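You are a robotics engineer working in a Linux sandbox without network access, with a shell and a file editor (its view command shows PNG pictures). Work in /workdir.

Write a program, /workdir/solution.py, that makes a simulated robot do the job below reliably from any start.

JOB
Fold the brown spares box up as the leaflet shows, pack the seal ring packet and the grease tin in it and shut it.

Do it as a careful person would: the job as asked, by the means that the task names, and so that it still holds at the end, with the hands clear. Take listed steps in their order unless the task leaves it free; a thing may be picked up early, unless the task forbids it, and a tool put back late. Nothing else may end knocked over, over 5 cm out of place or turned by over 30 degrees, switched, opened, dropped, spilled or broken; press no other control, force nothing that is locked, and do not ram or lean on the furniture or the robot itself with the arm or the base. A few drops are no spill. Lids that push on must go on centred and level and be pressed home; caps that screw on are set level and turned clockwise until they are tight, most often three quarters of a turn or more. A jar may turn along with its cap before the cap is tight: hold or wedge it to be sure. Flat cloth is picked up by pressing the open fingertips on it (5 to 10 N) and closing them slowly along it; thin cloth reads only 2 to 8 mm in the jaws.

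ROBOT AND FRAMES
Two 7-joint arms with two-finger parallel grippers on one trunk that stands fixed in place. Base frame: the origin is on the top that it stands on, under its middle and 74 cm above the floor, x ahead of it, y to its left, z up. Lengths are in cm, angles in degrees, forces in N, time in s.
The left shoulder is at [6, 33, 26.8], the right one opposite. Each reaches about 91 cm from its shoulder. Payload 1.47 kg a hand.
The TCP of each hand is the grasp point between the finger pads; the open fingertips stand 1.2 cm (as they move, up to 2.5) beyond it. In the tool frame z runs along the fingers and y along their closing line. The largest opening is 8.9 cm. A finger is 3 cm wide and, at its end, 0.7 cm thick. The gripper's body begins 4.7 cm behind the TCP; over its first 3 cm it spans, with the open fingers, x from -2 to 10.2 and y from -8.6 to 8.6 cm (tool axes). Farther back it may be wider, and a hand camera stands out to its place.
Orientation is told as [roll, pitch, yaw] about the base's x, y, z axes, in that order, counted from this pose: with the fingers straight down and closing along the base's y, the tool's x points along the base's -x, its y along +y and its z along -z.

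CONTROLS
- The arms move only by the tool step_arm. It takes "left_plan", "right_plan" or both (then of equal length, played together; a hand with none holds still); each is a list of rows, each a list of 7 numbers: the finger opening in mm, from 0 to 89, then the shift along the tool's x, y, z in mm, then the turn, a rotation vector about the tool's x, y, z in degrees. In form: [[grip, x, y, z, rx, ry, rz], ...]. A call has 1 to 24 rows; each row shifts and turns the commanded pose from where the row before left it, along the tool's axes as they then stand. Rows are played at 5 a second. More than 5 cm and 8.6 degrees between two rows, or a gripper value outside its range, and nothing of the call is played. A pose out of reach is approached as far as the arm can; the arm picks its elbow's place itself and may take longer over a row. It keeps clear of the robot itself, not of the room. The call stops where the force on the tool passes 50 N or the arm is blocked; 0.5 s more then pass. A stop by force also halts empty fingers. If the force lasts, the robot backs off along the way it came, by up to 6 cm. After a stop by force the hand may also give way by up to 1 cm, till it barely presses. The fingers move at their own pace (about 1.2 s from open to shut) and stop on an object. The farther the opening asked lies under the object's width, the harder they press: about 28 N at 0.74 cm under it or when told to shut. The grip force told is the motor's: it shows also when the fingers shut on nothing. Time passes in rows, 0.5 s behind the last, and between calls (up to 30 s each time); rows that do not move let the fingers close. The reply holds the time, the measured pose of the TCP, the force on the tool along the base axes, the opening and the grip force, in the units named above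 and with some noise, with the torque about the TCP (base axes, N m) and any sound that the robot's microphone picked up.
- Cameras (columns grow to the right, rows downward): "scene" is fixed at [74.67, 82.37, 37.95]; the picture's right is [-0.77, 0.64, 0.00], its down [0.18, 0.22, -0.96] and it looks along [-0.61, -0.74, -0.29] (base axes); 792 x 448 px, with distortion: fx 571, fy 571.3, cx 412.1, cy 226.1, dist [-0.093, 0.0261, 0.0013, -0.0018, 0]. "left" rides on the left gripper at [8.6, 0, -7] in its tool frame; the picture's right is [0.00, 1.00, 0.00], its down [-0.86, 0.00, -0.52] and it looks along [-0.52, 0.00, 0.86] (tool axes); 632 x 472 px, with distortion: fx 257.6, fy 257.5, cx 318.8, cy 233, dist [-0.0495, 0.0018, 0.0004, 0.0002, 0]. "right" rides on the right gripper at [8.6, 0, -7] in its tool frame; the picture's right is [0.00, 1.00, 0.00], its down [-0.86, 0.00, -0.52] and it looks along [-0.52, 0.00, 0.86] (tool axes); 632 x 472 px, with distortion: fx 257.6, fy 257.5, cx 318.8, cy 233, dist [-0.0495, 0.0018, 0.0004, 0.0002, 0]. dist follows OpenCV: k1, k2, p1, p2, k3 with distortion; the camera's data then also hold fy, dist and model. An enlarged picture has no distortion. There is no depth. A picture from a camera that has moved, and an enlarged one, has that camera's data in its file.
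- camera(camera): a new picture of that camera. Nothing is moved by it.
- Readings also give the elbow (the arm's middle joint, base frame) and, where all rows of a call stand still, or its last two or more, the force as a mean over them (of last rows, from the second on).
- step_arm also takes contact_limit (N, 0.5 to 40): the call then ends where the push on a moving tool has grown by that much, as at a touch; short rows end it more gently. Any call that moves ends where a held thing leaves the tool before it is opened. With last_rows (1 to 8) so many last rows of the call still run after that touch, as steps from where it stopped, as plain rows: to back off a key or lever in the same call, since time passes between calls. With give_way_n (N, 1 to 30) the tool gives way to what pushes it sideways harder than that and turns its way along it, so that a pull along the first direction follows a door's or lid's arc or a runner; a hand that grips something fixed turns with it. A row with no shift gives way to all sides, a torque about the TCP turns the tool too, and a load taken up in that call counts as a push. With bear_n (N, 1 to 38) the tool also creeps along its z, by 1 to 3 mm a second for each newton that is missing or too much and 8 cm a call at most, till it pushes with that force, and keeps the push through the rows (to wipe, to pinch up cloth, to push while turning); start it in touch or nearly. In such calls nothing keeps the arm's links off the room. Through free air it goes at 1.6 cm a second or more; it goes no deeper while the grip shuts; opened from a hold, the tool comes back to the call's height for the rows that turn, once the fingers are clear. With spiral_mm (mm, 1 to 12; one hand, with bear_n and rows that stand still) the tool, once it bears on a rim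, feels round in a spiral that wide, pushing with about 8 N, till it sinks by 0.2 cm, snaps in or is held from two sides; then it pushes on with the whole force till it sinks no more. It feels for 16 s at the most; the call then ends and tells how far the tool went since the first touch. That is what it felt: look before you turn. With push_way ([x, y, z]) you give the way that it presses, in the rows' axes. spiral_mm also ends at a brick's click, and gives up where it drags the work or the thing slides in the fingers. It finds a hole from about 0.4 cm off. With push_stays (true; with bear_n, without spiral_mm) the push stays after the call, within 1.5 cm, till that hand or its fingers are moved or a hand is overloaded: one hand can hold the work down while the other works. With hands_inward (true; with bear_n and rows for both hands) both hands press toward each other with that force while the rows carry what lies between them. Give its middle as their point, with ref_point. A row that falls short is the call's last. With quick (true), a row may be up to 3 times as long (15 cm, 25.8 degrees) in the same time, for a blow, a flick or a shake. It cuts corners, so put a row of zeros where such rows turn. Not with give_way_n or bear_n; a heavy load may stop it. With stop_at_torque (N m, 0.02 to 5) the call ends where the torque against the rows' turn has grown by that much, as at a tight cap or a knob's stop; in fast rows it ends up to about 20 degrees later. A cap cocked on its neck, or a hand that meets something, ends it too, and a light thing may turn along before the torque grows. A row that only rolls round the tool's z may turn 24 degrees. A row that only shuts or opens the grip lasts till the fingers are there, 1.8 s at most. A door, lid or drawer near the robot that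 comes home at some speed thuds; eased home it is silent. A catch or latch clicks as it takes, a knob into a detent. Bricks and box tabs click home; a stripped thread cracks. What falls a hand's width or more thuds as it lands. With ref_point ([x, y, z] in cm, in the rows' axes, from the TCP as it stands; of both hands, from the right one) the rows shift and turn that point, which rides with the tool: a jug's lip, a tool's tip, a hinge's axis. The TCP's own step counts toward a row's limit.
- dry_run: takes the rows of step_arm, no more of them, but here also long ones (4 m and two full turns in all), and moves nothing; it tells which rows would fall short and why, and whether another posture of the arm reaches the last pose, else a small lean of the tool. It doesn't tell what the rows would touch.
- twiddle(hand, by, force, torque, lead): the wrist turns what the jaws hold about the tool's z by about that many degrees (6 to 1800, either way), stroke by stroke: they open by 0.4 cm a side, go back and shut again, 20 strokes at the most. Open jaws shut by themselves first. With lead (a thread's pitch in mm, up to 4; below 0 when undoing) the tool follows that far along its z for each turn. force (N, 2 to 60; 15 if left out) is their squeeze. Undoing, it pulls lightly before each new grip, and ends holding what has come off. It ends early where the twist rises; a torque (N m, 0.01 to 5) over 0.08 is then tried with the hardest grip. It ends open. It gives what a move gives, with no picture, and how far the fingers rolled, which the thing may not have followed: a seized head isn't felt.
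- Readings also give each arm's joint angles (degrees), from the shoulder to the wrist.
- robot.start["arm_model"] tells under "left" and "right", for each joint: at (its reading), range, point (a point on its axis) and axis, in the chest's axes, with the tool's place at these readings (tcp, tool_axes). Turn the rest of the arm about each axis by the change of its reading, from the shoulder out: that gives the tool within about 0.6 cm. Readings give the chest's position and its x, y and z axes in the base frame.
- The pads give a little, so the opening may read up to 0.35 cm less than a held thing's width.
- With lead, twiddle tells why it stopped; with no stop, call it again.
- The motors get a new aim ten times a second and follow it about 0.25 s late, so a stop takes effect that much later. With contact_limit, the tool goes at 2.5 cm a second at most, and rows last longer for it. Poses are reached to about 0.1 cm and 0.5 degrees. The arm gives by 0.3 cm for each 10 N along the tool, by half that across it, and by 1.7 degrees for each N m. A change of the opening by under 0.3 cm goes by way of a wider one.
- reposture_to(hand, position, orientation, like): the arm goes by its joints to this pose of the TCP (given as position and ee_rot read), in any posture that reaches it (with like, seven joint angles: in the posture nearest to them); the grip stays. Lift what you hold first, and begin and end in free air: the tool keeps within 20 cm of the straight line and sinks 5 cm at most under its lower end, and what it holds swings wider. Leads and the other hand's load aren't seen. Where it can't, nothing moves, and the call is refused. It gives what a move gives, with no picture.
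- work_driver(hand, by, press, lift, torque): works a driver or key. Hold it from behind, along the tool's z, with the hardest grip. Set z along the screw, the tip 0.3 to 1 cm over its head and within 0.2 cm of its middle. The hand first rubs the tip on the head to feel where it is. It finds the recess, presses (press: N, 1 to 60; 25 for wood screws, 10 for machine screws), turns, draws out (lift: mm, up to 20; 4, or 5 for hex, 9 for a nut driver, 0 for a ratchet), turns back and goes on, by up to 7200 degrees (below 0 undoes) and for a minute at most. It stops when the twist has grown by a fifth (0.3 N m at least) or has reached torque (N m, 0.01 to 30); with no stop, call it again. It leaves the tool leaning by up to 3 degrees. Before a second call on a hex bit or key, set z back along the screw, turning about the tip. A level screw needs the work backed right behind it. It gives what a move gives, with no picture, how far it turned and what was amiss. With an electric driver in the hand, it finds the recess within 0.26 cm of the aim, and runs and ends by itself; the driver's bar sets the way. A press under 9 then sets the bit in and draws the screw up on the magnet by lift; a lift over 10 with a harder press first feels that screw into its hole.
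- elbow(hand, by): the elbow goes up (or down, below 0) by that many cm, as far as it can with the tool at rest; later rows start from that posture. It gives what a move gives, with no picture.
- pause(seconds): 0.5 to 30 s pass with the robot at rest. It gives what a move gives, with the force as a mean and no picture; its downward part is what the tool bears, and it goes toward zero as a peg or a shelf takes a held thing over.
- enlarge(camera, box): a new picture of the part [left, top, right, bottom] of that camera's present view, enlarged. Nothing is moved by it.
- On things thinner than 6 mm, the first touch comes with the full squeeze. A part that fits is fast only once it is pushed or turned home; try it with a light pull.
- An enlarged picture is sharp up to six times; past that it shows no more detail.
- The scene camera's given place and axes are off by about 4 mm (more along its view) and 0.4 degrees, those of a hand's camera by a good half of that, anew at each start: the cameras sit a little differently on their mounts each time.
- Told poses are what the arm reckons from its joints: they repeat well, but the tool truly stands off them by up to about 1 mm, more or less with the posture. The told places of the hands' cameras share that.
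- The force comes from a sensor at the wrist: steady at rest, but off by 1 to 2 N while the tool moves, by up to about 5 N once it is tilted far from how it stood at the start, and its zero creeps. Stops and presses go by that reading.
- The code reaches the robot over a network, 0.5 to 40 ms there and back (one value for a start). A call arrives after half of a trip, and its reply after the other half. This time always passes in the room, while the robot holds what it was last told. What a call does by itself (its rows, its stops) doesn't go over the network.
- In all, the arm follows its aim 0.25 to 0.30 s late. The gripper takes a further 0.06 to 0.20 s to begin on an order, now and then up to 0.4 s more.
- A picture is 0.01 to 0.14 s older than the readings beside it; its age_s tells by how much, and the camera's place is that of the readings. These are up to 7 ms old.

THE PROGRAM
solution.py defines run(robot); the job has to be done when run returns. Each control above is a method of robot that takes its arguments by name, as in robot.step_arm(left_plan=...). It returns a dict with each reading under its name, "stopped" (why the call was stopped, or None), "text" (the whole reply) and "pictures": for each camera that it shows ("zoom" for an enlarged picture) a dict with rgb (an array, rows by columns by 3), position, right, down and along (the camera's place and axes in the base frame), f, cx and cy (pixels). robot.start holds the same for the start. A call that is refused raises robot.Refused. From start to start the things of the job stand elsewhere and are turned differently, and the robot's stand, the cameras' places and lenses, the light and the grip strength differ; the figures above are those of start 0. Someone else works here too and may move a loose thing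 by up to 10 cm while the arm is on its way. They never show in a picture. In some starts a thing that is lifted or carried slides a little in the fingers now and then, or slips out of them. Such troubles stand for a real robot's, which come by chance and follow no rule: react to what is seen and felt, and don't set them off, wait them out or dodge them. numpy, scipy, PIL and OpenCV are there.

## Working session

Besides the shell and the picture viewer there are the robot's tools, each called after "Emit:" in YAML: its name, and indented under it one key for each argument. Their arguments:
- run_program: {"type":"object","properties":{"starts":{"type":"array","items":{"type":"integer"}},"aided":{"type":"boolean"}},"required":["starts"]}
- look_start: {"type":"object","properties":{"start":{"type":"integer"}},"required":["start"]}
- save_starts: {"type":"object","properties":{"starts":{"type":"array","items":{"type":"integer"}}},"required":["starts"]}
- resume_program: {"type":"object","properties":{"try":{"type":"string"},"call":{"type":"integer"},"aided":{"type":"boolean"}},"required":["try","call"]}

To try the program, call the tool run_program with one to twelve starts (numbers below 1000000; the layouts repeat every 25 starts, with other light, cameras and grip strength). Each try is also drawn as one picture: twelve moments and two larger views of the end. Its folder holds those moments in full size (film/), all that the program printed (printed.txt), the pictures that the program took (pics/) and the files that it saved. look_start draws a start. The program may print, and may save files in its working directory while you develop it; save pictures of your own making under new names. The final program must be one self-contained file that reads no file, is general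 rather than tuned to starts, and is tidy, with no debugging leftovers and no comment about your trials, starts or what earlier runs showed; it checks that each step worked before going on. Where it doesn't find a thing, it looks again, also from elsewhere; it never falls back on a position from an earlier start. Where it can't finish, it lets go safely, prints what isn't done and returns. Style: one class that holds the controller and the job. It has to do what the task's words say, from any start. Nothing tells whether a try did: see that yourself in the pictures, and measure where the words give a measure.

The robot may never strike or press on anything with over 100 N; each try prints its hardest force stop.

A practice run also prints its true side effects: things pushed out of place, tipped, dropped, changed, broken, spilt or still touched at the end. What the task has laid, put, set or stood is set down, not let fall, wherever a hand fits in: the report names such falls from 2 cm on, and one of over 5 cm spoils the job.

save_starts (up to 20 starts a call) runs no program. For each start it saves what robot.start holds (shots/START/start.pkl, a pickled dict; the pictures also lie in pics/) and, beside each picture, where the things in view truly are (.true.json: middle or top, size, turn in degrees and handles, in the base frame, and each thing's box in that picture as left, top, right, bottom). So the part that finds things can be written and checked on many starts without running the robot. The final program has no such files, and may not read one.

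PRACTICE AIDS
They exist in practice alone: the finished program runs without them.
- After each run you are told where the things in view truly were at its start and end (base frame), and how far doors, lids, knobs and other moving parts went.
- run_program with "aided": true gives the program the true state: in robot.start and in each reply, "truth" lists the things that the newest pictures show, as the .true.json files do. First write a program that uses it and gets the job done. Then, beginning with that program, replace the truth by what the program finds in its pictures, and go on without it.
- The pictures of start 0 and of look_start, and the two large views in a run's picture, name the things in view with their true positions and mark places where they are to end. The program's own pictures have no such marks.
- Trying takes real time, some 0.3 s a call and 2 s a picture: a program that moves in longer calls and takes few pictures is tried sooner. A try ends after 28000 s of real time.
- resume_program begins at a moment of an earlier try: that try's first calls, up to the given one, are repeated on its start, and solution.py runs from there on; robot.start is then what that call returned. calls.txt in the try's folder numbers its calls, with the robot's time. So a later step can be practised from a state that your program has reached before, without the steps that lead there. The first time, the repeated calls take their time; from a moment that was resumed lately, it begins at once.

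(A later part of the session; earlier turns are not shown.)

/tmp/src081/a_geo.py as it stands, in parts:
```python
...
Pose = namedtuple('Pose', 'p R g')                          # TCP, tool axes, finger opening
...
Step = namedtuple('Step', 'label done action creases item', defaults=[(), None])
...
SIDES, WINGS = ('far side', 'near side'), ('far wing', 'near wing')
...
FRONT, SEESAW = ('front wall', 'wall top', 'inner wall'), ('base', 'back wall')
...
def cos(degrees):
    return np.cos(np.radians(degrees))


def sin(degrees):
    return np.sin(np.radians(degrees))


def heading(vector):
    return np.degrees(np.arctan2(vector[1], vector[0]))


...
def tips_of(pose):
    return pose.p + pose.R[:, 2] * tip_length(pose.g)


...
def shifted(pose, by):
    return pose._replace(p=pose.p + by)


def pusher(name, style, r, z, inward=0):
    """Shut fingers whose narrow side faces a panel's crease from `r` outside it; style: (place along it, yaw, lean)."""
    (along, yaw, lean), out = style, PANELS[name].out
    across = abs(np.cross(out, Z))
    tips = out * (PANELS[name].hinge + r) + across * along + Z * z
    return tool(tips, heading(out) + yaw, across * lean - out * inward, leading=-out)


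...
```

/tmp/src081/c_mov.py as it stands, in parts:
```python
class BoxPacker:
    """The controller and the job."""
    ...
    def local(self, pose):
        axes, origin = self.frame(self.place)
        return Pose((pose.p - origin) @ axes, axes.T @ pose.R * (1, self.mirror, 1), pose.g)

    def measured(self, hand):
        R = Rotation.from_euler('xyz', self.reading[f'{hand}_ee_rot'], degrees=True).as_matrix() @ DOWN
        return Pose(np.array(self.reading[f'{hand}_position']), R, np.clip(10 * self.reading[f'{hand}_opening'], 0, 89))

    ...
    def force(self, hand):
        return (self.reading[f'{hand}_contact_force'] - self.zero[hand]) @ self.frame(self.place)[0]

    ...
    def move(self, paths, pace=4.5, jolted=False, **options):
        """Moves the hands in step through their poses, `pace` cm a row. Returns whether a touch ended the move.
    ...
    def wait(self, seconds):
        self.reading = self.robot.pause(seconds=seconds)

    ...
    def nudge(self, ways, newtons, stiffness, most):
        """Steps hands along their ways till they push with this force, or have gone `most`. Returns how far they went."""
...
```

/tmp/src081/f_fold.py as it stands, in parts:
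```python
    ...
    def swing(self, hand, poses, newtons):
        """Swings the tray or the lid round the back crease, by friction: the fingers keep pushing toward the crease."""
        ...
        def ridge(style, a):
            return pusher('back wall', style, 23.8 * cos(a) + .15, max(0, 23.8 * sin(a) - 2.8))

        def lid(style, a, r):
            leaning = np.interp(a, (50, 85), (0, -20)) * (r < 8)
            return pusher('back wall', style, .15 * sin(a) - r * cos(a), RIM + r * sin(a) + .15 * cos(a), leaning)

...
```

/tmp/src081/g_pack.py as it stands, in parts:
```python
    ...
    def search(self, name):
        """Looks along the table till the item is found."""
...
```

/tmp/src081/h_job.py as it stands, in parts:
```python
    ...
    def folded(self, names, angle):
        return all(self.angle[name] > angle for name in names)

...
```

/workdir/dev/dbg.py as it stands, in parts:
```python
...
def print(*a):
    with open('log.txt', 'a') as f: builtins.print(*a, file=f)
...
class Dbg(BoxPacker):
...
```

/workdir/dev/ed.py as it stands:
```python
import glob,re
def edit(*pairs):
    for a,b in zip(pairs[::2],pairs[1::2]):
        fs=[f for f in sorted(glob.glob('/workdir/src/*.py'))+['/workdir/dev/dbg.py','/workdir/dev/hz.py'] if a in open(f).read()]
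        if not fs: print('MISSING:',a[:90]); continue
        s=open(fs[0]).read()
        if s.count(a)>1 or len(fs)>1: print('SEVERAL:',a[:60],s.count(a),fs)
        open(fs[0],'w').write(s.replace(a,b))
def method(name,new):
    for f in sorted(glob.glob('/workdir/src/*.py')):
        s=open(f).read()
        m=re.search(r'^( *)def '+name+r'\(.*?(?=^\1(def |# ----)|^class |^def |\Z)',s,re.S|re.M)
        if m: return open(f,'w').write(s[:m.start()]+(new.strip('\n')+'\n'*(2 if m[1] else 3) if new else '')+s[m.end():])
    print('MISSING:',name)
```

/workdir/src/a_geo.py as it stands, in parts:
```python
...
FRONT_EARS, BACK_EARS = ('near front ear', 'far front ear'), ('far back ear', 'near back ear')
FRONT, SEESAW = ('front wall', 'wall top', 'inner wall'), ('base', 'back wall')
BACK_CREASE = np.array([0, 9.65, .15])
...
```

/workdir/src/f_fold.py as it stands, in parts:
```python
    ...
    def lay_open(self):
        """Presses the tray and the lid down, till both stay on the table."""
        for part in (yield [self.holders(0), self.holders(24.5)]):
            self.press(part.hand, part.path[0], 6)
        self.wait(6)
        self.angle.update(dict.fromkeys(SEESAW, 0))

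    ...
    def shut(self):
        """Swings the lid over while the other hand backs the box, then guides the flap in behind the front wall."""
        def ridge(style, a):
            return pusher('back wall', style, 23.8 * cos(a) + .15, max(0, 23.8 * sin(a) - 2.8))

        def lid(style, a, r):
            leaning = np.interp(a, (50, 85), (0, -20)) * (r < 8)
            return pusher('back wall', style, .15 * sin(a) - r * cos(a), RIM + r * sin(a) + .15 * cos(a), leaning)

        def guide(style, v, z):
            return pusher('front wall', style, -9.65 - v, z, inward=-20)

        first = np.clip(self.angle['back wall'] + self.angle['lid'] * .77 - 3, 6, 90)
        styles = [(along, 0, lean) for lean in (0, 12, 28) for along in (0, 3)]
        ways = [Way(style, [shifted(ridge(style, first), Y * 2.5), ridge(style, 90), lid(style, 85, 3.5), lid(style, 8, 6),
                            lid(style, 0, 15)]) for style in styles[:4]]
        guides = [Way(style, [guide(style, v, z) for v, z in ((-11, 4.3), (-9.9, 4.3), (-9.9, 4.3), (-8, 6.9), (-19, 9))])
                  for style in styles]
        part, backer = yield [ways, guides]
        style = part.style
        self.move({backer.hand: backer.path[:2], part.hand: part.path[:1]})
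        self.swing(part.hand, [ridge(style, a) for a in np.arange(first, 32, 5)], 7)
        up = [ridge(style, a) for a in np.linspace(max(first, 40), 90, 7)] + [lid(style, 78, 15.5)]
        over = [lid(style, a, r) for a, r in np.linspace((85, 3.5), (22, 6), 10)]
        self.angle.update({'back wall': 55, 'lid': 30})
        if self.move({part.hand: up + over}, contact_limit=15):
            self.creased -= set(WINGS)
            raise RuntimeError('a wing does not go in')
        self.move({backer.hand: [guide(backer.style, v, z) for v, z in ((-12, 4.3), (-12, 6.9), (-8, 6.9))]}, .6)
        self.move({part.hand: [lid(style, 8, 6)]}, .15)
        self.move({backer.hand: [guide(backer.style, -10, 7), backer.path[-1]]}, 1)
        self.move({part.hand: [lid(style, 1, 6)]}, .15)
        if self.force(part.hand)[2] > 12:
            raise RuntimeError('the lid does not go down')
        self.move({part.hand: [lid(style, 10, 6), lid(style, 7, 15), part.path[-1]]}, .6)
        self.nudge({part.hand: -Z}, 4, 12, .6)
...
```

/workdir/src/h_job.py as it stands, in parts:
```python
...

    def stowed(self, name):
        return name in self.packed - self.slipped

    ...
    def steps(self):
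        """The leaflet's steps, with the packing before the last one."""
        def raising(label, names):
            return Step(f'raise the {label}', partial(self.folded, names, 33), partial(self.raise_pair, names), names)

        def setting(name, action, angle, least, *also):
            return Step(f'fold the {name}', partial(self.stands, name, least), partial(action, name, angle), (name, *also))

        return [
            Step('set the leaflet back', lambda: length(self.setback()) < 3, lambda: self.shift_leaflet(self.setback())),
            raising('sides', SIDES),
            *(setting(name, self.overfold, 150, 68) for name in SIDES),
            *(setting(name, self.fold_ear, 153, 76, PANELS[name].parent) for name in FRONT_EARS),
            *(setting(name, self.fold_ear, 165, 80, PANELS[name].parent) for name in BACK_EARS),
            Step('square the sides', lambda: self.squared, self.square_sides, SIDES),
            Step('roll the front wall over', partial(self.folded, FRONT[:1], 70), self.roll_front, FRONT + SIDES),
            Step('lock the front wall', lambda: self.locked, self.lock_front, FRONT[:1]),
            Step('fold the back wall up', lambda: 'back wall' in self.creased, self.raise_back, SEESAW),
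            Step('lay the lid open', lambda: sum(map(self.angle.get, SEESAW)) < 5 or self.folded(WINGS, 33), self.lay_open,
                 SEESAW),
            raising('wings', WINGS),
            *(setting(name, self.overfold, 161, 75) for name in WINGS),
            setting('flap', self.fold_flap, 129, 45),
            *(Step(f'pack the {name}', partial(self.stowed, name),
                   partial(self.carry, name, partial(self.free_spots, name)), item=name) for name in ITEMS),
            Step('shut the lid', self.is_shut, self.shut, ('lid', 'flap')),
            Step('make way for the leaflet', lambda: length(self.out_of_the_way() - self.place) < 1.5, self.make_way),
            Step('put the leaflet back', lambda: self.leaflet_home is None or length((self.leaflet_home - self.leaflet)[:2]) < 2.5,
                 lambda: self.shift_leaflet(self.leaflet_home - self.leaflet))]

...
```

```bash
cd /workdir && cat dev/dbg.py
```

```text
import pickle, time, base64, zlib, builtins, traceback
np.set_printoptions(precision=1, suppress=True, linewidth=200)
def print(*a):
    with open('log.txt', 'a') as f: builtins.print(*a, file=f)
def short(n): return {'flap':'FL','front wall':'FW','far wing':'fG','near wing':'nG'}.get(n) or ''.join(w[0] if w in('far','near') else w[0].upper() for w in n.split())
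KEEP='slipped squared white mount place mirror angle creased locked clicks items packed leaflet leaflet_home table clutter bare'.split()
class Counting:
    def __init__(s, robot, n): s.r, s.n, s.truth, s.shots = robot, n, {}, []; s.start, s.Refused = robot.start, robot.Refused
    def __getattr__(s, name):
        def call(**kw):
            s.n += 1
            try: r = getattr(s.r, name)(**kw)
            except s.Refused as e: s.n -= 1; print('   refused', s.n, kw.get('hand'), np.round(kw.get('like',0)), str(e)[:70]); raise
            t = r.get('truth') or []
            for x in (t.get('things') if isinstance(t, dict) else t): s.truth[x['name'].replace('brown spares box', '').strip() or 'box'] = x
            for k, x in s.truth.items():
                if 'centre' in x and 'now' not in x and k not in ('box', 'inside', *ITEMS):
                    c = np.r_[x['centre'], x.get('yaw', 0) / 5]; o = s.__dict__.setdefault('was', {}).setdefault(k, c)
                    if abs(c - o).max() > .25: print('   BUMP', s.n, k, c - o, name, kw.get('hand'), *[np.array(q[h + '_joint angles']) for h in HANDS if kw.get('hand', h) == h for q in (s.__dict__.get('last', s.start), r) if 'left_position' in q]); s.was[k] = c
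            prev = s.__dict__.get('last', s.start)
            if 'left_position' in r: s.last = r
            if r.get('stopped') and kw.get('contact_limit') != 3: print('   STOP', s.n, name, r['stopped'][:110], *[h[0] + str(np.array(r[h + '_contact_force'])) + 'z%.1f' % r[h + '_position'][2] for h in HANDS], *([np.array(r[kw['hand'] + '_joint angles']), np.array(kw['like'])] if 'like' in kw else []))
            if 'like' in kw and abs(np.array(r[kw['hand'] + '_joint angles']) - kw['like']).max() > 12: print('   DEV', s.n, kw['hand'], np.array(prev[kw['hand'] + '_joint angles']).round(), np.round(kw['like']), np.array(r[kw['hand'] + '_joint angles']).round())
            if 'short' in r['text']: print('   SHORT', s.n, [l[-75:] for l in r['text'].split('\n') if 'short' in l][:1])
            for l in r['text'].split('\n'):
                if 'heard' in l: print('   ', l)
            if name == 'camera': s.shots.append(r['pictures'][kw['camera']])
            return r
        return call
class Dbg(BoxPacker):
    def __init__(s, robot):
        st = pickle.loads(zlib.decompress(base64.b64decode(STATE))) if STATE else None
        r = Counting(robot, st['n'] if st else 0)
        if st: r.start = {**st['start'], **st['reading'], **{k:v for k,v in robot.start.items() if k!='arm_model'}}
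        BoxPacker.__init__(s, r); s.inside = False; s.t0=time.time()
        if st: s.__dict__.update({k:v for k,v in st['state'].items() if v is not None})
        s.resumed = bool(st)
        if st and 'clutter' not in st['state']: s.clutter = 15 * (s.unknown & ~s.table)
        if st and 'creased' not in st['state']:
            s.creased = {n for n in PANELS if s.angle[n] > 60}; s.robot.truth = st['truth']; s.angle.update(s.true_angles())
    def true_angles(s):
        T = s.robot.truth; m = {'far': 'right', 'near': 'left'} if s.mirror > 0 else {'far': 'left', 'near': 'right'}
        name = lambda n: ' '.join(m.get(w, {'wing': 'lid wing', 'flap': 'lid flap'}.get(w, w)) for w in n.split())
        A = {n: T[name(n)]['now'] for n in PANELS if name(n) in T}; A['base'] = T.get('box', {}).get('tilt', 0)
        if 'back wall' in A: A['back wall'] -= A['base']
        return A if T else {}
    def true_place(s):
        T = s.robot.truth
        if 'back wall' not in T: return np.full(3, np.nan)
        a = heading(T['back wall']['axis']); a = (a + 90) % 360 - 90
        return np.r_[placed(np.array([[0, -9.65]]), np.r_[T['back wall']['pivot'][:2], a])[0], a]
    def report(s):
        A = s.true_angles(); T = s.robot.truth; old = getattr(s, 'old', {})
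        show = [n for n in PANELS if (abs(A.get(n, s.angle[n]) - old.get(n, (0,0))[0]) > 3 or abs(s.angle[n] - old.get(n, (0,0))[1]) > 6)]
        s.old = {**old, **{n: (A.get(n, s.angle[n]), s.angle[n]) for n in show}}
        items = [n[0] + ('?' if p is None else str(p[:2] - T[n]['centre'][:2])) for n, p in s.items.items() if p is None or n in T and length(p[:2] - T[n]['centre'][:2]) > .5]
        print('  #%d t%.0f' % (s.robot.n, s.reading['t']), s.place, 'err', s.place - s.true_place(), ' '.join('%s=%.0f/%.0f' % (short(n), s.angle[n], A.get(n, np.nan)) for n in show), *items)
        keep = lambda d: {k: v for k, v in d.items() if k not in ('pictures', 'truth')}
        open('s%d.st' % s.robot.n, 'wb').write(base64.b64encode(zlib.compress(pickle.dumps(dict(n=s.robot.n, start=keep(s.robot.start), reading=keep(s.reading), truth=T, state={k: getattr(s, k, None) for k in KEEP})))))
    def survey(s):
        if s.resumed: return s.white or s.inspect(())
        BoxPacker.survey(s); print('table', GRID[s.table].min(0), GRID[s.table].max(0), 'leaflet', s.leaflet, list(s.items.values())); s.report()
    def inspect(s, *a):
        s.inside = False; prior = pickle.loads(pickle.dumps({k: getattr(s, k, None) for k in KEEP}))
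        try: BoxPacker.inspect(s, *a)
        finally:
            s.report()
            shots=[{**x,'rgb':cv2.imencode('.jpg',x['rgb'],[cv2.IMWRITE_JPEG_QUALITY,97,cv2.IMWRITE_JPEG_SAMPLING_FACTOR,cv2.IMWRITE_JPEG_SAMPLING_FACTOR_444])[1]} for x in s.robot.shots[-2:]]; s.robot.shots.clear()
            open('v%d.vw' % s.robot.n, 'wb').write(zlib.compress(pickle.dumps(dict(prior=prior, creases=a, shots=shots, angles=s.true_angles(), place=s.true_place()))))
    def attempt(s, step, may_move):
        s.count = getattr(s, 'count', Counter()); s.count[step.label] += 1
        if step.label == UNTIL or str(s.count.total() - 1) == UNTIL or s.count[step.label] > (20 if 'move' in step.label else 5 if step.item else 3) or s.robot.n > 1250: raise SystemExit
        print(step.label.upper()); s.label = step.label; BoxPacker.attempt(s, step, may_move)
    def follow_leaflet(s, v):
        a = s.leaflet; r = BoxPacker.follow_leaflet(s, v)
        if a is not None and (s.leaflet != a).any(): print('  leaflet err?', s.leaflet - a)
        return r
    def fit_box(s, *a):
        r = BoxPacker.fit_box(s, *a); s.fits = getattr(s, 'fits', [])[:3] + [r[0]]; return r
    def plan(s, *a):
        r = BoxPacker.plan(s, *a); s.last_room = r[0]; return r
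    def better_place(s, step, room):
        t = time.time(); p = BoxPacker.better_place(s, step, room); print('  room %.1f -> ' % room, p, '%.1f %.0fs' % (s.last_room, time.time() - t)); return p
    def undisturbed(s, step, tol):
        n, p, b = s.robot.n + 2, s.place, s.items.get(step.item); s.fits = []; r = BoxPacker.undisturbed(s, step, tol); a = s.items.get(step.item)
        if not r: print('  disturbed', n, s.place - p, *([a if a is None else a - b] if step.item else []))
        return r
    def descend(s, parts, step):
        print('  room %.1f' % s.last_room, [(p.hand[0], p.style[0] if isinstance(p.style,tuple) and callable(p.style[-1]) else getattr(p.style,'args',p.style)) for p in parts]); r = BoxPacker.descend(s, parts, step); s.inside = r; s.seen = s.true_angles()
        return r
    def move(s, paths, *a, **kw):
        try: return BoxPacker.move(s, paths, *a, **kw)
        finally:
            if s.inside:
                A = s.true_angles(); ch = [n for n in A if abs(A[n] - s.seen.get(n, 0)) > 2]; s.seen.update({n: A[n] for n in ch})
                print('     .', s.robot.n, *[h[0] + str(s.force(h)) for h in HANDS if h in paths or length(s.force(h)) > 2], *['g%.1f' % s.measured(h).g for h in paths if s.measured(h).g > 1], ' '.join('%s=%.0f' % (short(n), A[n]) for n in ch), s.true_place() - s.place if A else '')
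def run(robot):
    b = Dbg(robot)
    try: b.run()
    except SystemExit: pass
    except Exception: print(traceback.format_exc()[-900:])
    print('END t%.0f real %.0f cpu %.0f'%(b.reading['t'],time.time()-b.t0,time.process_time()))
```

```bash
cd /workdir && ls runs/081_start121/film; grep -n camera runs/081_start121/calls.txt | awk -F'[: ]' '$2>640 && $2<745{printf "%s ", $2}'; dev/pc 081_start121 2 560 700 701 733 734
```

```text
00_0s.png
01_37s.png
02_93s.png
03_137s.png
04_193s.png
05_309s.png
06_432s.png
07_677s.png
08_796s.png
09_932s.png
10_1147s.png
11_1314s.png
645 646 654 655 657 658 665 666 675 676 678 679 688 689 697 698 700 701 733 734 741 742 
```

View /tmp/a.png

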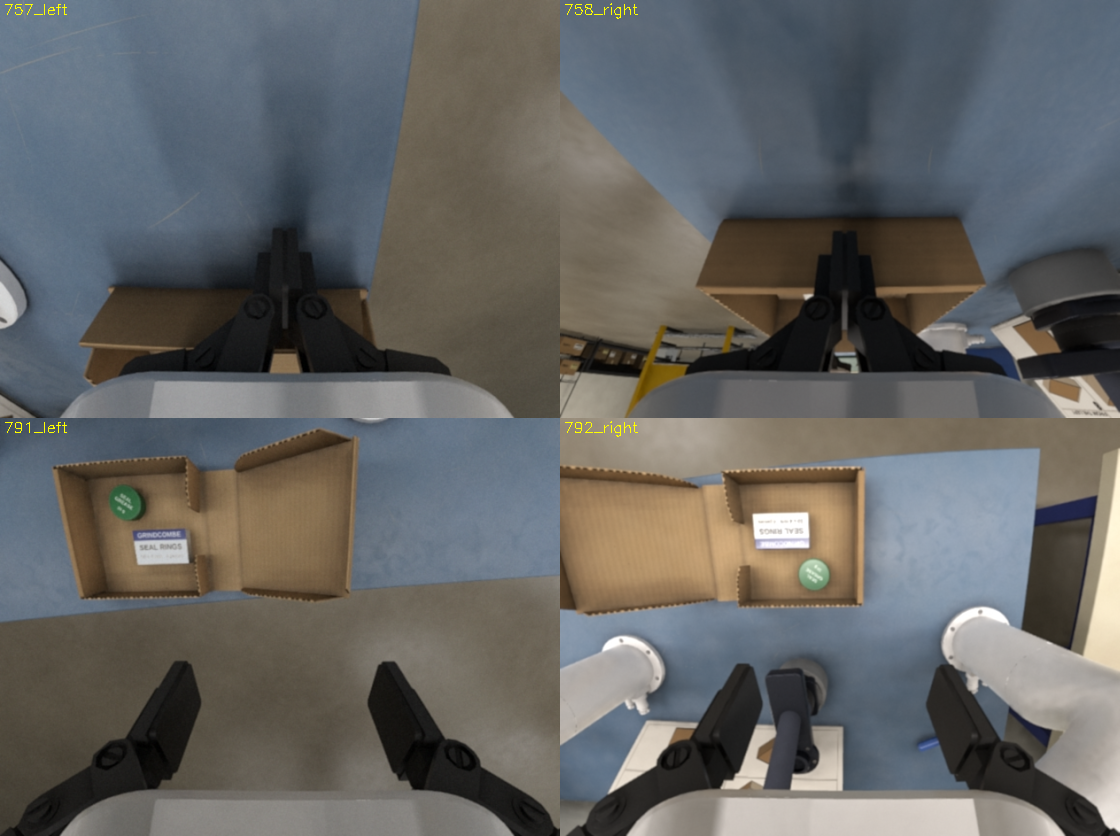

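```bash
cd /workdir && cat > /tmp/tr.py <<'E'
import pickle,zlib,base64,sys,glob,re
def T(f): return pickle.loads(zlib.decompress(base64.b64decode(open(f).read())))
for d in sorted(glob.glob('runs/07[67]_*')+glob.glob('runs/081_*')):
    try: log=open(d+'/log.txt').read()
    except: continue
    if 'SHUT THE LID' not in log: continue
    pre,post=log.split('SHUT THE LID',1)
    n=re.findall(r'#(\d+) t',pre)[-1]
    t=T(f'{d}/s{n}.st')['truth']
    big=[l for l in post.split('\n') if re.search(r' L=[4-9]\d',l)][:1]
    print(d[5:],{k.replace('right','r').replace('left','l'):round(v['now']) for k,v in t.items() if 'now' in v and re.search('back|lid|side',k)},big[0].split(']',2)[-1][:30] if big else '')
E
python3 /tmp/tr.py
```

```text
076_start51 {'r side': 90, 'r back ear': 91, 'r lid wing': 90, 'back wall': 2, 'lid': -2, 'l back ear': 92, 'l side': 89, 'l lid wing': 95, 'lid flap': 76} 
076_start52 {'r side': 89, 'r back ear': 93, 'back wall': 1, 'r lid wing': 90, 'lid': -1, 'lid flap': 75, 'l lid wing': 95, 'l back ear': 93, 'l side': 89}  BW=91 L=66 FL=75 [ 0.  -0.2 -
076_start53 {'r side': 90, 'r back ear': 90, 'back wall': 2, 'r lid wing': 90, 'lid': -2, 'l back ear': 92, 'l side': 89, 'l lid wing': 94, 'lid flap': 73}  BW=90 L=65 FL=73 fBE=92 [ 0.1
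076_start69 {'r side': 90, 'r back ear': 94, 'back wall': 1, 'r lid wing': 90, 'lid': -1, 'l side': 89, 'l back ear': 92, 'lid flap': 73, 'l lid wing': 95}  BW=91 L=64 FL=74 nBE=94 [-0.5
076_start70 {'r side': 89, 'r back ear': 94, 'r lid wing': 90, 'lid': -1, 'lid flap': 75, 'back wall': 1, 'l lid wing': 94, 'l side': 89, 'l back ear': 93} 
076_start72 {'r back ear': 93, 'r side': 89, 'r lid wing': 90, 'back wall': 2, 'lid': -2, 'l back ear': 93, 'l side': 89, 'l lid wing': 94, 'lid flap': 74}  BW=91 L=65 [ 0.3 -0.3 -3. ]
076_start74 {'l side': 90, 'l back ear': 96, 'l lid wing': 95, 'lid flap': 75, 'lid': -2, 'back wall': 4, 'r side': 90, 'r lid wing': 90, 'r back ear': 96}  BW=91 L=64 FL=75 fBE=99 nBE=9
077_start80 {'l side': 90, 'l back ear': 93, 'l lid wing': 95, 'lid': -2, 'back wall': 1, 'lid flap': 72, 'r lid wing': 90, 'r back ear': 90, 'r side': 89}  BW=91 L=66 FL=72 nBE=92 [ 0.1
077_start86 {'l side': 89, 'l back ear': 94, 'back wall': 2, 'l lid wing': 90, 'lid': -2, 'lid flap': 75, 'r back ear': 93, 'r lid wing': 95, 'r side': 90}  BW=91 L=67 FL=75 [-0.2  0.   
077_start88 {'l side': 90, 'l back ear': 93, 'back wall': 2, 'l lid wing': 90, 'lid': -2, 'r back ear': 92, 'r lid wing': 95, 'r side': 89, 'lid flap': 75}  BW=90 L=66 FL=75 [ 0.   0.1 -
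077_start90 {'r back ear': 92, 'r lid wing': 90, 'lid flap': 76, 'lid': -2, 'r side': 90, 'back wall': 2, 'l lid wing': 95, 'l side': 89, 'l back ear': 96} 
077_start93 {'l lid wing': 90, 'l back ear': 92, 'l side': 90, 'back wall': 2, 'lid': -3, 'r back ear': 96, 'r side': 89, 'lid flap': 76, 'r lid wing': 94} 
077_start95 {'r back ear': 93, 'r side': 89, 'r lid wing': 90, 'lid': -1, 'lid flap': 77, 'back wall': 1, 'l lid wing': 95, 'l side': 89, 'l back ear': 93} 
077_start99 {'l side': 89, 'l back ear': 96, 'l lid wing': 90, 'lid flap': 75, 'lid': -1, 'back wall': 1, 'r side': 90, 'r lid wing': 94, 'r back ear': 91}  BW=91 L=67 nBE=97 [0.4 0.2 3.
081_start100 {'r side': 90, 'r back ear': 94, 'back wall': 1, 'r lid wing': 90, 'lid': -1, 'l side': 89, 'l back ear': 94, 'l lid wing': 94, 'lid flap': 77} 
081_start107 {'r side': 89, 'r back ear': 90, 'back wall': 2, 'r lid wing': 90, 'l side': 89, 'l back ear': 93, 'lid': -2, 'lid flap': 77, 'l lid wing': 95}  BW=91 L=64 FL=77 fBE=93 [ 0.7
081_start112 {'r side': 90, 'r back ear': 92, 'back wall': 1, 'r lid wing': 90, 'lid': -1, 'l back ear': 94, 'l side': 89, 'l lid wing': 95, 'lid flap': 73}  BW=91 L=67 FL=74 fBE=94 [ 0.1
081_start115 {'r back ear': 93, 'r side': 90, 'r lid wing': 90, 'lid flap': 76, 'lid': -2, 'back wall': 2, 'l lid wing': 95, 'l side': 89, 'l back ear': 90}  BW=91 L=66 FL=76 nBE=93 [ 0.1
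081_start120 {'r back ear': 95, 'r side': 89, 'r lid wing': 90, 'lid': -2, 'lid flap': 76, 'back wall': 2, 'l lid wing': 94, 'l side': 89, 'l back ear': 94}  BW=91 L=65 FL=77 [ 0.4 -0.1 -
081_start121 {'r back ear': 92, 'r side': 89, 'r lid wing': 90, 'back wall': 2, 'l side': 89, 'l back ear': 95, 'lid': -2, 'lid flap': 76, 'l lid wing': 93} 
081_start83 {'r back ear': 93, 'r side': 90, 'r lid wing': 90, 'back wall': 1, 'l side': 89, 'l back ear': 93, 'lid': -1, 'lid flap': 74, 'l lid wing': 94}  BW=91 L=68 FL=75 [-0.  -0.2 -
```

```bash
cd /workdir && for r in 076_start51 076_start70 077_start90 077_start93 077_start95 081_start100; do echo $r; awk '/SHUT THE LID/{f=1} f' runs/$r/log.txt | grep -E "room|BW=| L=|STOP|Trying" | cut -c1-130 | head -12; done 2>&1 | head -70
```

```text
076_start51
  room 1.0 ->  [25.2 -6.   0. ] 2.3 1s
  room 1.2 [('l', (3, 0, 12)), ('r', (3, 0, 12))]
     . 726 l[ 0.4 12.1  5.4] r[ 0.2 -9.7  1.5] L=4 [ 0.1 -0.1  0.7]
     . 729 l[0.1 1.1 0.9] BW=90 L=66 FL=76 [-0.  -0.1  0.7]
     . 730 l[-0.5  3.1  5.4] r[-0.3 -1.7 -0.2] L=64 FL=92 [-0.  -0.1  0.7]
     . 731 l[-1.2  2.6  7.5] r[ 0.5 -2.5 -0.2] L=77 FL=116 [-0.  -0.1  0.7]
     . 732 l[-0.5  0.1  2.5] r[-0.2 -0.2 -0.3] L=81 FL=96 [-0.  -0.1  0.7]
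     . 733 l[ 0.1 -0.1  2.6] L=87 FL=92 [-0.  -0.1  0.7]
     . 734 l[-0.1 -0.4  0.7] L=92 FL=88 [-0.  -0.1  0.7]
     . 736 l[-0.5 -0.4  1.4] L=94 FL=86 [-0.  -0.1  0.7]
  #745 t1242 [25.1 -6.2  1.9] err [ 0.  -0.   0.2] BW=88/88 L=91/94 FL=89/86 nBE=96/90
076_start70
  room 0.7 ->  [ 26.  -6. -12.] 2.8 2s
  room 3.0 [('r', None), ('l', None)]
  room 2.8 [('l', (0, 0, 12)), ('r', (0, 0, 12))]
     . 593 l[-0.2 14.   4.3] r[ -0.6 -11.2   1.6] L=1 [-0.1  0.1  0.5]
     . 595 l[-0.6 12.4  5.7] r[ -0.4 -10.1   1.5] L=4 [-0.1  0.1  0.5]
     . 597 l[-0.2  1.2  1.2] BW=91 L=65 FL=76 [-0.2 -0.   0.5]
     . 599 l[-0.8  2.3  7.4] r[ 0.  -2.5 -0.6] L=77 FL=113 [-0.2 -0.   0.5]
     . 600 l[1.7 0.1 2.4] r[-0.1 -0.3 -0.4] L=79 FL=96 [-0.2 -0.   0.5]
     . 601 l[-0.4  0.4  3.1] L=86 FL=93 [-0.2 -0.   0.5]
     . 602 l[ 0.1 -0.8  1. ] BW=88 L=92 FL=88 [-0.2 -0.5  0.5]
     . 605 l[-0.5 -0.2  2.3] L=94 FL=86 [-0.2 -0.5  0.5]
  #616 t1045 [ 26.1  -6.4 -12. ] err [ 0.1  0.2 -0.5] BW=90/88 L=91/94 FL=89/86 fBE=96/90 nBE=96/90 s[0.2 0.8]
077_start90
  room 1.5 [('l', (3, 0, 12)), ('r', (3, 0, 0))]
     . 729 l[-0.1 12.2  3.6] r[ -0.9 -10.2   1.8] L=0 [0.1 0.1 0.2]
     . 733 l[0.8 8.9 3.6] r[ 0.  -8.6  1.4] L=3 [0.1 0.1 0.2]
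     . 739 l[0.4 1.5 1.1] BW=91 L=66 fBE=96 [ 0.3 -0.1 -1.5]
     . 741 l[-0.7  1.8  8.8] r[-0.4 -2.2  0.2] L=78 FL=117 fBE=94 [ 0.3 -0.1 -1.5]
     . 742 l[1.8 0.1 2.3] r[-0.2  0.5  0.1] L=81 FL=96 [ 0.3 -0.1 -1.5]
     . 743 l[ 1.  -0.4  2.9] L=88 FL=92 [ 0.3 -0.2 -1.5]
     . 744 l[ 0.7 -0.4  1.5] L=92 FL=88 [ 0.3 -0.2 -1.5]
  #758 t1293 [20.6 -6.2 -1.5] err [-0.1 -0.   0.2] BW=89/88 L=91/94 FL=89/86 nBE=96/94
077_start93
  room -0.3 ->  [ 23.   6. 192.] 2.6 1s
  room 2.4 [('r', None), ('l', None)]
  room 2.4 [('r', (0, 0, 12)), ('l', (3, 0, 12))]
  room 2.1 [('r', (3, 0, 12)), ('l', (3, 0, 28))]
     . 795 l[-0.7 -6.8  0.7] r[-0.2  7.  -0.1] BW=6 FL=89 [ 0.   0.4 -0.8]
     . 796 l[ -0.4 -10.    1.7] r[-0.3 10.4  1.3] BW=10 [ 0.   0.5 -0.8]
     . 799 l[ -0.4 -11.2   1.5] r[-0.2 12.5  2.3] BW=15 [ 0.   0.5 -0.8]
     . 802 l[ -0.2 -11.    2. ] r[-0.2 12.3  3.7] L=0 [ 0.   0.5 -0.8]
     . 804 l[ -0.4 -10.9   1.8] r[-0.3 13.8  5.9] L=4 [ 0.   0.5 -0.8]
     . 807 r[-0.5  0.9  0.8] BW=90 L=67 FL=77 [ 0.2  0.1 -0.8]
     . 809 l[-0.5 -2.8 -0.1] r[-0.9  2.3  8.2] L=78 FL=115 [ 0.3  0.2 -0.8]
     . 810 l[-0.2 -0.7 -0.6] L=81 FL=96 [ 0.2  0.2 -0.8]
077_start95
  room 1.2 [('l', (0, 0, 0)), ('r', (3, 0, 28))]
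  room 0.8 ->  [ 24.5  -6.  -18. ] 2.8 1s
  room 3.0 [('l', None), ('r', None)]
  room 2.8 [('l', (3, 0, 0)), ('r', (3, 0, 28))]
     . 674 l[-0.3  9.9  0.4] r[-0.2 -8.6  1.5] BW=6 [-0.1 -0.4  0.4]
     . 676 l[-0.7 12.   1.6] r[ -0.5 -10.1   1.6] BW=11 [-0.1 -0.5  0.4]
     . 678 l[-0.  11.7  2.7] r[ -0.1 -10.6   1.8] BW=16 [-0.1 -0.5  0.4]
     . 681 l[-1.  12.3  3.7] r[ -1.  -10.2   1.7] BW=19 L=1 [-0.1 -0.5  0.4]
     . 684 l[-0.5 10.8  4.3] r[-0.4 -9.1  1.1] BW=22 L=3 [-0.1 -0.5  0.4]
     . 687 l[-0.3  1.4  1.1] BW=91 L=66 FL=77 [ 0.  -0.1  0.4]
     . 688 l[-2.2  2.6  5.9] r[ 0.6 -1.4 -1.4] L=64 FL=93 [ 0.1 -0.1  0.4]
     . 689 l[-1.2  2.   8.4] r[-0.2 -2.4  0. ] L=77 FL=116 [ 0.1 -0.2  0.4]
081_start100
  room 1.2 [('l', (3, 0, 12)), ('r', (3, 0, 12))]
     . 630 l[-0.5 13.3  5.5] r[ -0.  -10.3   1.2] L=4 [-0.1 -0.1  0.3]
     . 633 l[-0.4  1.8  1. ] BW=91 L=66 FL=78 [ 0.  -0.1  0.9]
     . 635 l[-0.8  2.3  7.3] r[ 0.5 -2.3 -0.3] L=76 FL=114 [-0.1 -0.2  0.3]
     . 636 l[1.4 0.1 2.3] r[ 0.7 -0.  -0.2] L=79 FL=96 [ 0.  -0.2  0.9]
     . 637 l[-0.5 -0.4  1.8] L=87 FL=92 [ 0.  -0.2  0.9]
     . 638 l[-0.4 -0.6  0.6] L=91 FL=88 [ 0.  -0.2  0.9]
     . 640 l[-0.7 -0.7  2.4] L=93 [ 0.  -0.2  0.9]
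```

```bash
cd /workdir && cat > dev/x_up.py <<'E'

_move = Dbg.move
def _mv(s, paths, *a, **kw):
    if kw.get('contact_limit') == 15:
        (h, path), = paths.items()
        for p in path:
            r = _move(s, {h: [p]}, *a, **kw); T = s.robot.truth
            if 'lid' in T:
                q = s.local(Pose(np.array(T['lid']['pivot']), np.eye(3), 0)).p
                print('        bw %.0f L %.0f tip' % (heading((q[1] - 9.65, q[2] - .15)), T['lid']['now']), tips_of(p) - (0, 9.65 + 1.5, 0))
            if r: return r
        return False
    return _move(s, paths, *a, **kw)
Dbg.move = _mv
E
bash dev/mk 1 runs/081_start121/s689.st dev/x_up.py
```

```text
(no output)
```

Emit:
resume_program:
  try: "081_start121"
  call: 689
  aided: true

```text
start 121: the program ran to its end; ended at 1219 s after 65 calls; force stops 0; side effects: none; picture: runs/082_start121/film.png
truly, at the start (base frame, cm): brown spares box middle [17.1, 14.6, 0.2], turned 19.0 degrees; seal ring packet middle [25.9, -12.7, 0.9], turned 70.0 degrees; brown spares box inside top [17.0, 14.8, 0.3], turned 19.0 degrees; grease tin middle [16.2, -13.8, 0.9], turned 51.0 degrees; brown spares box right back ear middle [24.2, 30.0, 0.2], turned to 0.0 degrees (shut 90.0, open 0.0); brown spares box right side middle [28.2, 18.5, 0.2], turned to 0.0 degrees (shut 90.0, open 0.0); brown spares box right front ear middle [32.2, 6.9, 0.2], turned to -0.0 degrees (shut 90.0, open 0.0); brown spares box right lid wing middle [19.2, 41.3, 0.2], turned to 0.0 degrees (shut 90.0, open 0.0); brown spares box inner wall middle [23.0, -2.7, 0.2], turned to -0.0 degrees (shut 90.0, open 0.0); brown spares box wall top middle [22.1, 0.1, 0.2], turned to -0.0 degrees (shut 90.0, open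 0.0); brown spares box front wall middle [21.1, 2.9, 0.2], turned to -0.0 degrees (shut 90.0, open 0.0); brown spares box back wall middle [13.0, 26.2, 0.2], turned to -0.0 degrees (shut 90.0, open 0.0); brown spares box lid middle [9.2, 37.4, 0.2], turned to 0.0 degrees (shut 90.0, open 0.0)
truly, at the end (base frame, cm): brown spares box middle [25.7, -3.4, 0.2], turned -8.0 degrees; brown spares box wall top middle [24.4, -12.7, 5.5], turned to 80.7 degrees (shut 90.0, open 0.0); brown spares box lid middle [25.7, -2.8, 5.4], turned to 91.9 degrees (shut 90.0, open 0.0); brown spares box lid flap middle [24.5, -11.9, 3.2], turned to 87.9 degrees (shut 90.0, open 0.0); brown spares box inner wall middle [24.5, -12.3, 3.0], turned to 98.4 degrees (shut 90.0, open 0.0); brown spares box front wall middle [24.4, -13.0, 2.8], turned to 89.5 degrees (shut 90.0, open 0.0); brown spares box right lid wing middle [34.3, -4.3, 3.4], turned to 89.7 degrees (shut 90.0, open 0.0); brown spares box right side middle [34.8, -4.6, 2.8], turned to 89.5 degrees (shut 90.0, open 0.0); brown spares box back wall middle [27.0, 6.2, 2.8], turned to 88.1 degrees (shut 90.0, open 0.0); brown spares box left lid wing middle [17.2, -2.0, 3.4], turned to 93.3 degrees (shut 90.0, open 0.0); brown spares box left side middle [16.6, -2.2, 2.8], turned to 89.6 degrees (shut 90.0, open 0.0)
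truly, parts that move: brown spares box right back ear turns from 90 (shut) to 0 (open) degrees: 0 at the start, -24.4 to 162.7 on the way, 91.6 at the end; brown spares box right side turns from 90 (shut) to 0 (open) degrees: 0 at the start, 0 to 145.1 on the way, 89.5 at the end; brown spares box right front ear turns from 90 (shut) to 0 (open) degrees: -0 at the start, -24.4 to 149.4 on the way, 89.6 at the end; brown spares box right lid wing turns from 90 (shut) to 0 (open) degrees: 0 at the start, 0 to 160.6 on the way, 89.7 at the end; brown spares box inner wall turns from 90 (shut) to 0 (open) degrees: -0 at the start, -0 to 108.5 on the way, 98.4 at the end; brown spares box wall top turns from 90 (shut) to 0 (open) degrees: -0 at the start, -0.2 to 95.3 on the way, 80.7 at the end; brown spares box front wall turns from 90 (shut) to 0 (open) degrees: -0 at the start, -0 to 90.5 on the way, 89.5 at the end; brown spares box back wall turns from 90 (shut) to 0 (open) degrees: -0 at the start, -2.3 to 90.6 on the way, 88.1 at the end
```

```bash
cd /workdir; grep -E "room|bw|STOP|Trying|#|dist" runs/082_start121/log.txt | cut -c1-130
```

```text
  room 2.5 [('l', (3, 0, 12)), ('r', (0, 0, 12))]
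        bw 1 L 43 tip [ 3.  18.4 12.5]
        bw 25 L 29 tip [ 3. 16. 15.]
        bw 34 L 28 tip [ 3.  13.2 17.1]
        bw 42 L 29 tip [ 3.  10.2 18.8]
        bw 48 L 32 tip [ 3.  7. 20.]
        bw 55 L 35 tip [ 3.   3.6 20.7]
        bw 62 L 37 tip [ 3.   0.2 21. ]
        bw 69 L 40 tip [ 3.  -3.1 20.7]
        bw 76 L 36 tip [ 2.9 -0.2  8.5]
        bw 80 L 35 tip [ 3.  -0.7  8.8]
        bw 82 L 35 tip [ 3.  -1.2  9.1]
        bw 85 L 35 tip [ 3.  -1.8  9.3]
        bw 90 L 35 tip [ 3.  -2.4  9.3]
        bw 91 L 39 tip [ 3.  -3.   9.3]
        bw 91 L 46 tip [ 3.  -3.7  9.1]
        bw 92 L 52 tip [ 3.  -4.3  8.8]
        bw 92 L 60 tip [ 3.  -4.9  8.4]
        bw 92 L 67 tip [ 3.  -5.5  7.9]
  #754 t1219 [25.5 -3.6 -7.9] err [-0.2 -0.2 -0.4] FW=90/90 WT=90/81 IW=90/98 BW=89/88 L=91/92 FL=89/88 fS=90/90 fFE=90/90 fBE=96/
```

```bash
cd /workdir && cat > dev/x_up.py <<'E'

def _show(s, h):
    T = s.robot.truth
    if 'lid' in T:
        q, g = (s.local(Pose(np.array(T[k]['pivot']), np.eye(3), 0)).p - (0, 9.65, 0) for k in ('lid', 'lid flap'))
        tip = tips_of(s.local(s.measured(h))) - (0, 9.65 + 1.5, 0)
        print('  @', s.robot.n, 'bw %.0f L %.0f FL %.0f tip' % (heading((q[1], q[2] - .15)), T['lid']['now'], T['lid flap']['now']), tip[1:], 'ridge', (g - tip)[1:], s.force(h)[1:])
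_move = Dbg.move
def _mv(s, paths, *a, **kw):
    if kw.get('contact_limit') == 15:
        (h, path), = paths.items()
        for p in path:
            r = _move(s, {h: [p]}, *a, **kw); _show(s, h)
            if r: return r
        return False
    return _move(s, paths, *a, **kw)
Dbg.move = _mv
def _nudge(s, ways, *a):
    r = BoxPacker.nudge(s, ways, *a); _show(s, list(ways)[0]); return r
Dbg.nudge = _nudge
E
bash dev/mk 1 runs/081_start121/s689.st dev/x_up.py
```

```text
(no output)
```

Emit:
resume_program:
  try: "081_start121"
  call: 689
  aided: true

```text
start 121: the program ran to its end; ended at 1220 s after 66 calls; force stops 0; side effects: none; picture: runs/083_start121/film.png
truly, at the start (base frame, cm): brown spares box middle [17.1, 14.6, 0.2], turned 19.0 degrees; seal ring packet middle [25.9, -12.7, 0.9], turned 70.0 degrees; brown spares box inside top [17.0, 14.8, 0.3], turned 19.0 degrees; grease tin middle [16.2, -13.8, 0.9], turned 51.0 degrees; brown spares box right back ear middle [24.2, 30.0, 0.2], turned to 0.0 degrees (shut 90.0, open 0.0); brown spares box right side middle [28.2, 18.5, 0.2], turned to 0.0 degrees (shut 90.0, open 0.0); brown spares box right front ear middle [32.2, 6.9, 0.2], turned to -0.0 degrees (shut 90.0, open 0.0); brown spares box right lid wing middle [19.2, 41.3, 0.2], turned to 0.0 degrees (shut 90.0, open 0.0); brown spares box inner wall middle [23.0, -2.7, 0.2], turned to -0.0 degrees (shut 90.0, open 0.0); brown spares box wall top middle [22.1, 0.1, 0.2], turned to -0.0 degrees (shut 90.0, open 0.0); brown spares box front wall middle [21.1, 2.9, 0.2], turned to -0.0 degrees (shut 90.0, open 0.0); brown spares box back wall middle [13.0, 26.2, 0.2], turned to -0.0 degrees (shut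 90.0, open 0.0); brown spares box lid middle [9.2, 37.4, 0.2], turned to 0.0 degrees (shut 90.0, open 0.0)
truly, at the end (base frame, cm): brown spares box inside top [25.3, -3.1, 0.3], turned -5.0 degrees; brown spares box wall top middle [24.4, -12.6, 5.5], turned to 80.7 degrees (shut 90.0, open 0.0); brown spares box lid middle [25.3, -2.6, 5.2], turned to 93.5 degrees (shut 90.0, open 0.0); brown spares box inner wall middle [24.4, -12.2, 3.0], turned to 98.5 degrees (shut 90.0, open 0.0); brown spares box lid flap middle [24.5, -11.8, 2.7], turned to 86.4 degrees (shut 90.0, open 0.0); brown spares box front wall middle [24.3, -12.9, 2.8], turned to 89.5 degrees (shut 90.0, open 0.0); brown spares box right lid wing middle [34.0, -3.7, 3.1], turned to 89.7 degrees (shut 90.0, open 0.0); brown spares box right side middle [34.4, -4.2, 2.8], turned to 89.7 degrees (shut 90.0, open 0.0); brown spares box back wall middle [26.2, 6.4, 2.8], turned to 88.1 degrees (shut 90.0, open 0.0); brown spares box left lid wing middle [16.7, -2.1, 3.1], turned to 93.1 degrees (shut 90.0, open 0.0); brown spares box left side middle [16.1, -2.4, 2.8], turned to 89.7 degrees (shut 90.0, open 0.0)
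truly, parts that move: brown spares box right back ear turns from 90 (shut) to 0 (open) degrees: 0 at the start, 0 to 95.1 on the way, 92.5 at the end; brown spares box right side turns from 90 (shut) to 0 (open) degrees: 0 at the start, 0 to 89.7 on the way, 89.7 at the end; brown spares box right front ear turns from 90 (shut) to 0 (open) degrees: -0 at the start, -0 to 89.6 on the way, 89.6 at the end; brown spares box right lid wing turns from 90 (shut) to 0 (open) degrees: 0 at the start, 0 to 89.7 on the way, 89.7 at the end; brown spares box inner wall turns from 90 (shut) to 0 (open) degrees: -0 at the start, -0 to 98.5 on the way, 98.5 at the end; brown spares box wall top turns from 90 (shut) to 0 (open) degrees: -0 at the start, -0 to 80.7 on the way, 80.7 at the end; brown spares box front wall turns from 90 (shut) to 0 (open) degrees: -0 at the start, -0 to 90.5 on the way, 89.5 at the end; brown spares box back wall turns from 90 (shut) to 0 (open) degrees: -0 at the start, -0 to 90.6 on the way, 88.1 at the end
```

```bash
cd /workdir; grep -E "room|@|STOP|Trying|dist" runs/083_start121/log.txt | cut -c1-130
```

```text
  room 2.5 [('l', (3, 0, 12)), ('r', (0, 0, 12))]
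  @ 707 bw 2 L -2 FL 92 tip [23.7  0.1] ridge [-0.1  0.1] [6.2 4.6]
  @ 708 bw 5 L -2 FL 88 tip [23.4  1.6] ridge [-0.2  0.1] [7.8 0.6]
  @ 711 bw 11 L -2 FL 86 tip [23.1  3.7] ridge [-0.2  0.1] [7.2 1.1]
  @ 714 bw 16 L -2 FL 84 tip [22.7  5.8] ridge [-0.2  0. ] [6.5 1.7]
  @ 717 bw 20 L 0 FL 84 tip [22.   7.8] ridge [-0.1  0.1] [7.4 2.4]
  @ 719 bw 23 L 3 FL 84 tip [21.3  9.8] ridge [-0.1 -0. ] [6.9 3.1]
  @ 720 bw 1 L 42 FL 79 tip [18.5 12.6] ridge [-0.1  0.1] [5.5 3.9]
  @ 721 bw 4 L 49 FL 77 tip [16.1 15.1] ridge [-0.1  0.1] [3.6 3.1]
  @ 722 bw 8 L 56 FL 77 tip [13.4 17.2] ridge [-0.2  0. ] [2.3 3.1]
  @ 723 bw 14 L 60 FL 77 tip [10.3 18.9] ridge [-0.1  0. ] [1.7 3.4]
  @ 724 bw 20 L 64 FL 77 tip [ 7.1 20.1] ridge [-0.2  0.1] [0.6 2.2]
  @ 725 bw 43 L 48 FL 77 tip [ 3.7 20.8] ridge [-0.3  1.3] [0.1 0.1]
  @ 726 bw 52 L 49 FL 77 tip [ 0.3 21.1] ridge [-0.4  1.2] [0.3 0.3]
  @ 727 bw 59 L 52 FL 77 tip [-2.9 20.8] ridge [-0.6  1. ] [0.2 0.2]
  @ 728 bw 62 L 59 FL 77 tip [-0.2  8.8] ridge [-7.  11.6] [2. 5.]
  @ 729 bw 67 L 57 FL 77 tip [-0.6  8.9] ridge [-7.4 11.4] [1.6 0.9]
  @ 730 bw 71 L 55 FL 77 tip [-1.1  9.2] ridge [-7.7 10.9] [0.8 0.6]
  @ 731 bw 74 L 54 FL 77 tip [-1.7  9.4] ridge [-8.1 10.3] [0.8 0.5]
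  @ 732 bw 77 L 54 FL 77 tip [-2.3  9.5] ridge [-8.6  9.6] [0.9 0.5]
  @ 733 bw 80 L 55 FL 77 tip [-2.9  9.5] ridge [-9.1  8.8] [0.6 0.6]
  @ 734 bw 84 L 56 FL 77 tip [-3.6  9.3] ridge [-9.7  8.1] [0.8 0.8]
  @ 735 bw 87 L 57 FL 77 tip [-4.2  9. ] ridge [-10.3   7.2] [0.9 0.6]
  @ 736 bw 91 L 58 FL 77 tip [-4.8  8.5] ridge [-10.9   6.4] [1.5 1.1]
  @ 737 bw 91 L 66 FL 77 tip [-5.5  8. ] ridge [-11.4   4.8] [1.3 1.3]
  @ 746 bw 89 L 93 FL 86 tip [-14.9   5.3] ridge [-3.3 -0.5] [-0.6  1.4]
```

```bash
cd /workdir && cat > /tmp/e1.py <<'E'
exec(open('dev/ed.py').read())
edit('''        def ridge(style, a):
            return pusher('back wall', style, 23.8 * cos(a) + .15, max(0, 23.8 * sin(a) - 2.8))
''','''        def ridge(style, a, below=0, outside=0):
            return pusher('back wall', style, 23.7 * cos(a) + .15 + outside, max(0, 23.7 * sin(a) - below))
''',
'''        first = np.clip(self.angle['back wall'] + self.angle['lid'] * .77 - 3, 6, 90)
''','',
'''[shifted(ridge(style, first), Y * 2.5), ridge(style, 90), lid(style, 85, 3.5), lid(style, 8, 6),
                            lid(style, 0, 15)]) for style in styles[:4]]''',
'''[ridge(style, 0, 0, 2.5), ridge(style, 90, 3), lid(style, 85, 3.5), lid(style, 8, 6),
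                            lid(style, 0, 15)]) for style in styles[:4]]''',
'''        self.swing(part.hand, [ridge(style, a) for a in np.arange(first, 32, 5)], 7)
        up = [ridge(style, a) for a in np.linspace(max(first, 40), 90, 7)] + [lid(style, 78, 15.5)]
        over = [lid(style, a, r) for a, r in np.linspace((85, 3.5), (22, 6), 10)]
        self.angle.update({'back wall': 55, 'lid': 30})
        if self.move({part.hand: up + over}, contact_limit=15):
            self.creased -= set(WINGS)
''','''        if self.angle['back wall'] + self.angle['lid'] < 15:  # bend the lid up, so that the fingers get under its ridge
            self.swing(part.hand, [ridge(style, a) for a in range(0, 21, 5)], 7)
            self.move({part.hand: [ridge(style, a, 2.8) for a in (32, 40, 48, 56)]}, .6)
            self.wait(3)
            self.move({part.hand: [ridge(style, a, 0, 2) for a in (42, 28, 14, 2)]}, 2)
        self.angle['lid'] = 25
        up = [ridge(style, a, 4.7 - 1.5 * sin(a)) for a in np.linspace(12, 90, 10)] + [lid(style, 78, 15)]
        if self.move({part.hand: up + [lid(style, 85, 3.5)]}, contact_limit=15):
            raise RuntimeError('the lid does not come up')
        if self.move({part.hand: [lid(style, a, r) for a, r in np.linspace((78, 3.8), (22, 6), 9)]}, contact_limit=15):
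            self.creased -= set(WINGS)
''',
'''self.shut, ('lid', 'flap'))''','''self.shut, ('lid',))''',
'''        self.angle.update(dict.fromkeys(SEESAW, 0))''','''        self.angle.update(dict.fromkeys(SPINE, 0))''',
'''FRONT, SEESAW = ('front wall', 'wall top', 'inner wall'), ('base', 'back wall')''',
'''FRONT, SEESAW, SPINE = ('front wall', 'wall top', 'inner wall'), ('base', 'back wall'), ('base', 'back wall', 'lid')''',
'''            Step('lay the lid open', lambda: sum(map(self.angle.get, SEESAW)) < 5 or self.folded(WINGS, 33), self.lay_open,
                 SEESAW),''','''            Step('lay the lid open', self.lies_open, self.lay_open, SEESAW),''',
'''    def stowed(self''','''    def lies_open(self):
        """Whether the lid lies flat enough for what is still to be done to its wings."""
        return self.creased >= set(WINGS) or sum(map(self.angle.get, SPINE)) < (20 if self.folded(WINGS, 33) else 5)

    def stowed(self''')
E
python3 /tmp/e1.py && cat >> dev/x_up.py <<'E'
def _wait(s, t):
    BoxPacker.wait(s, t); _show(s, 'left')
Dbg.wait = _wait
E
bash dev/mk 1 runs/081_start121/s689.st dev/x_up.py
```

```text
(no output)
```

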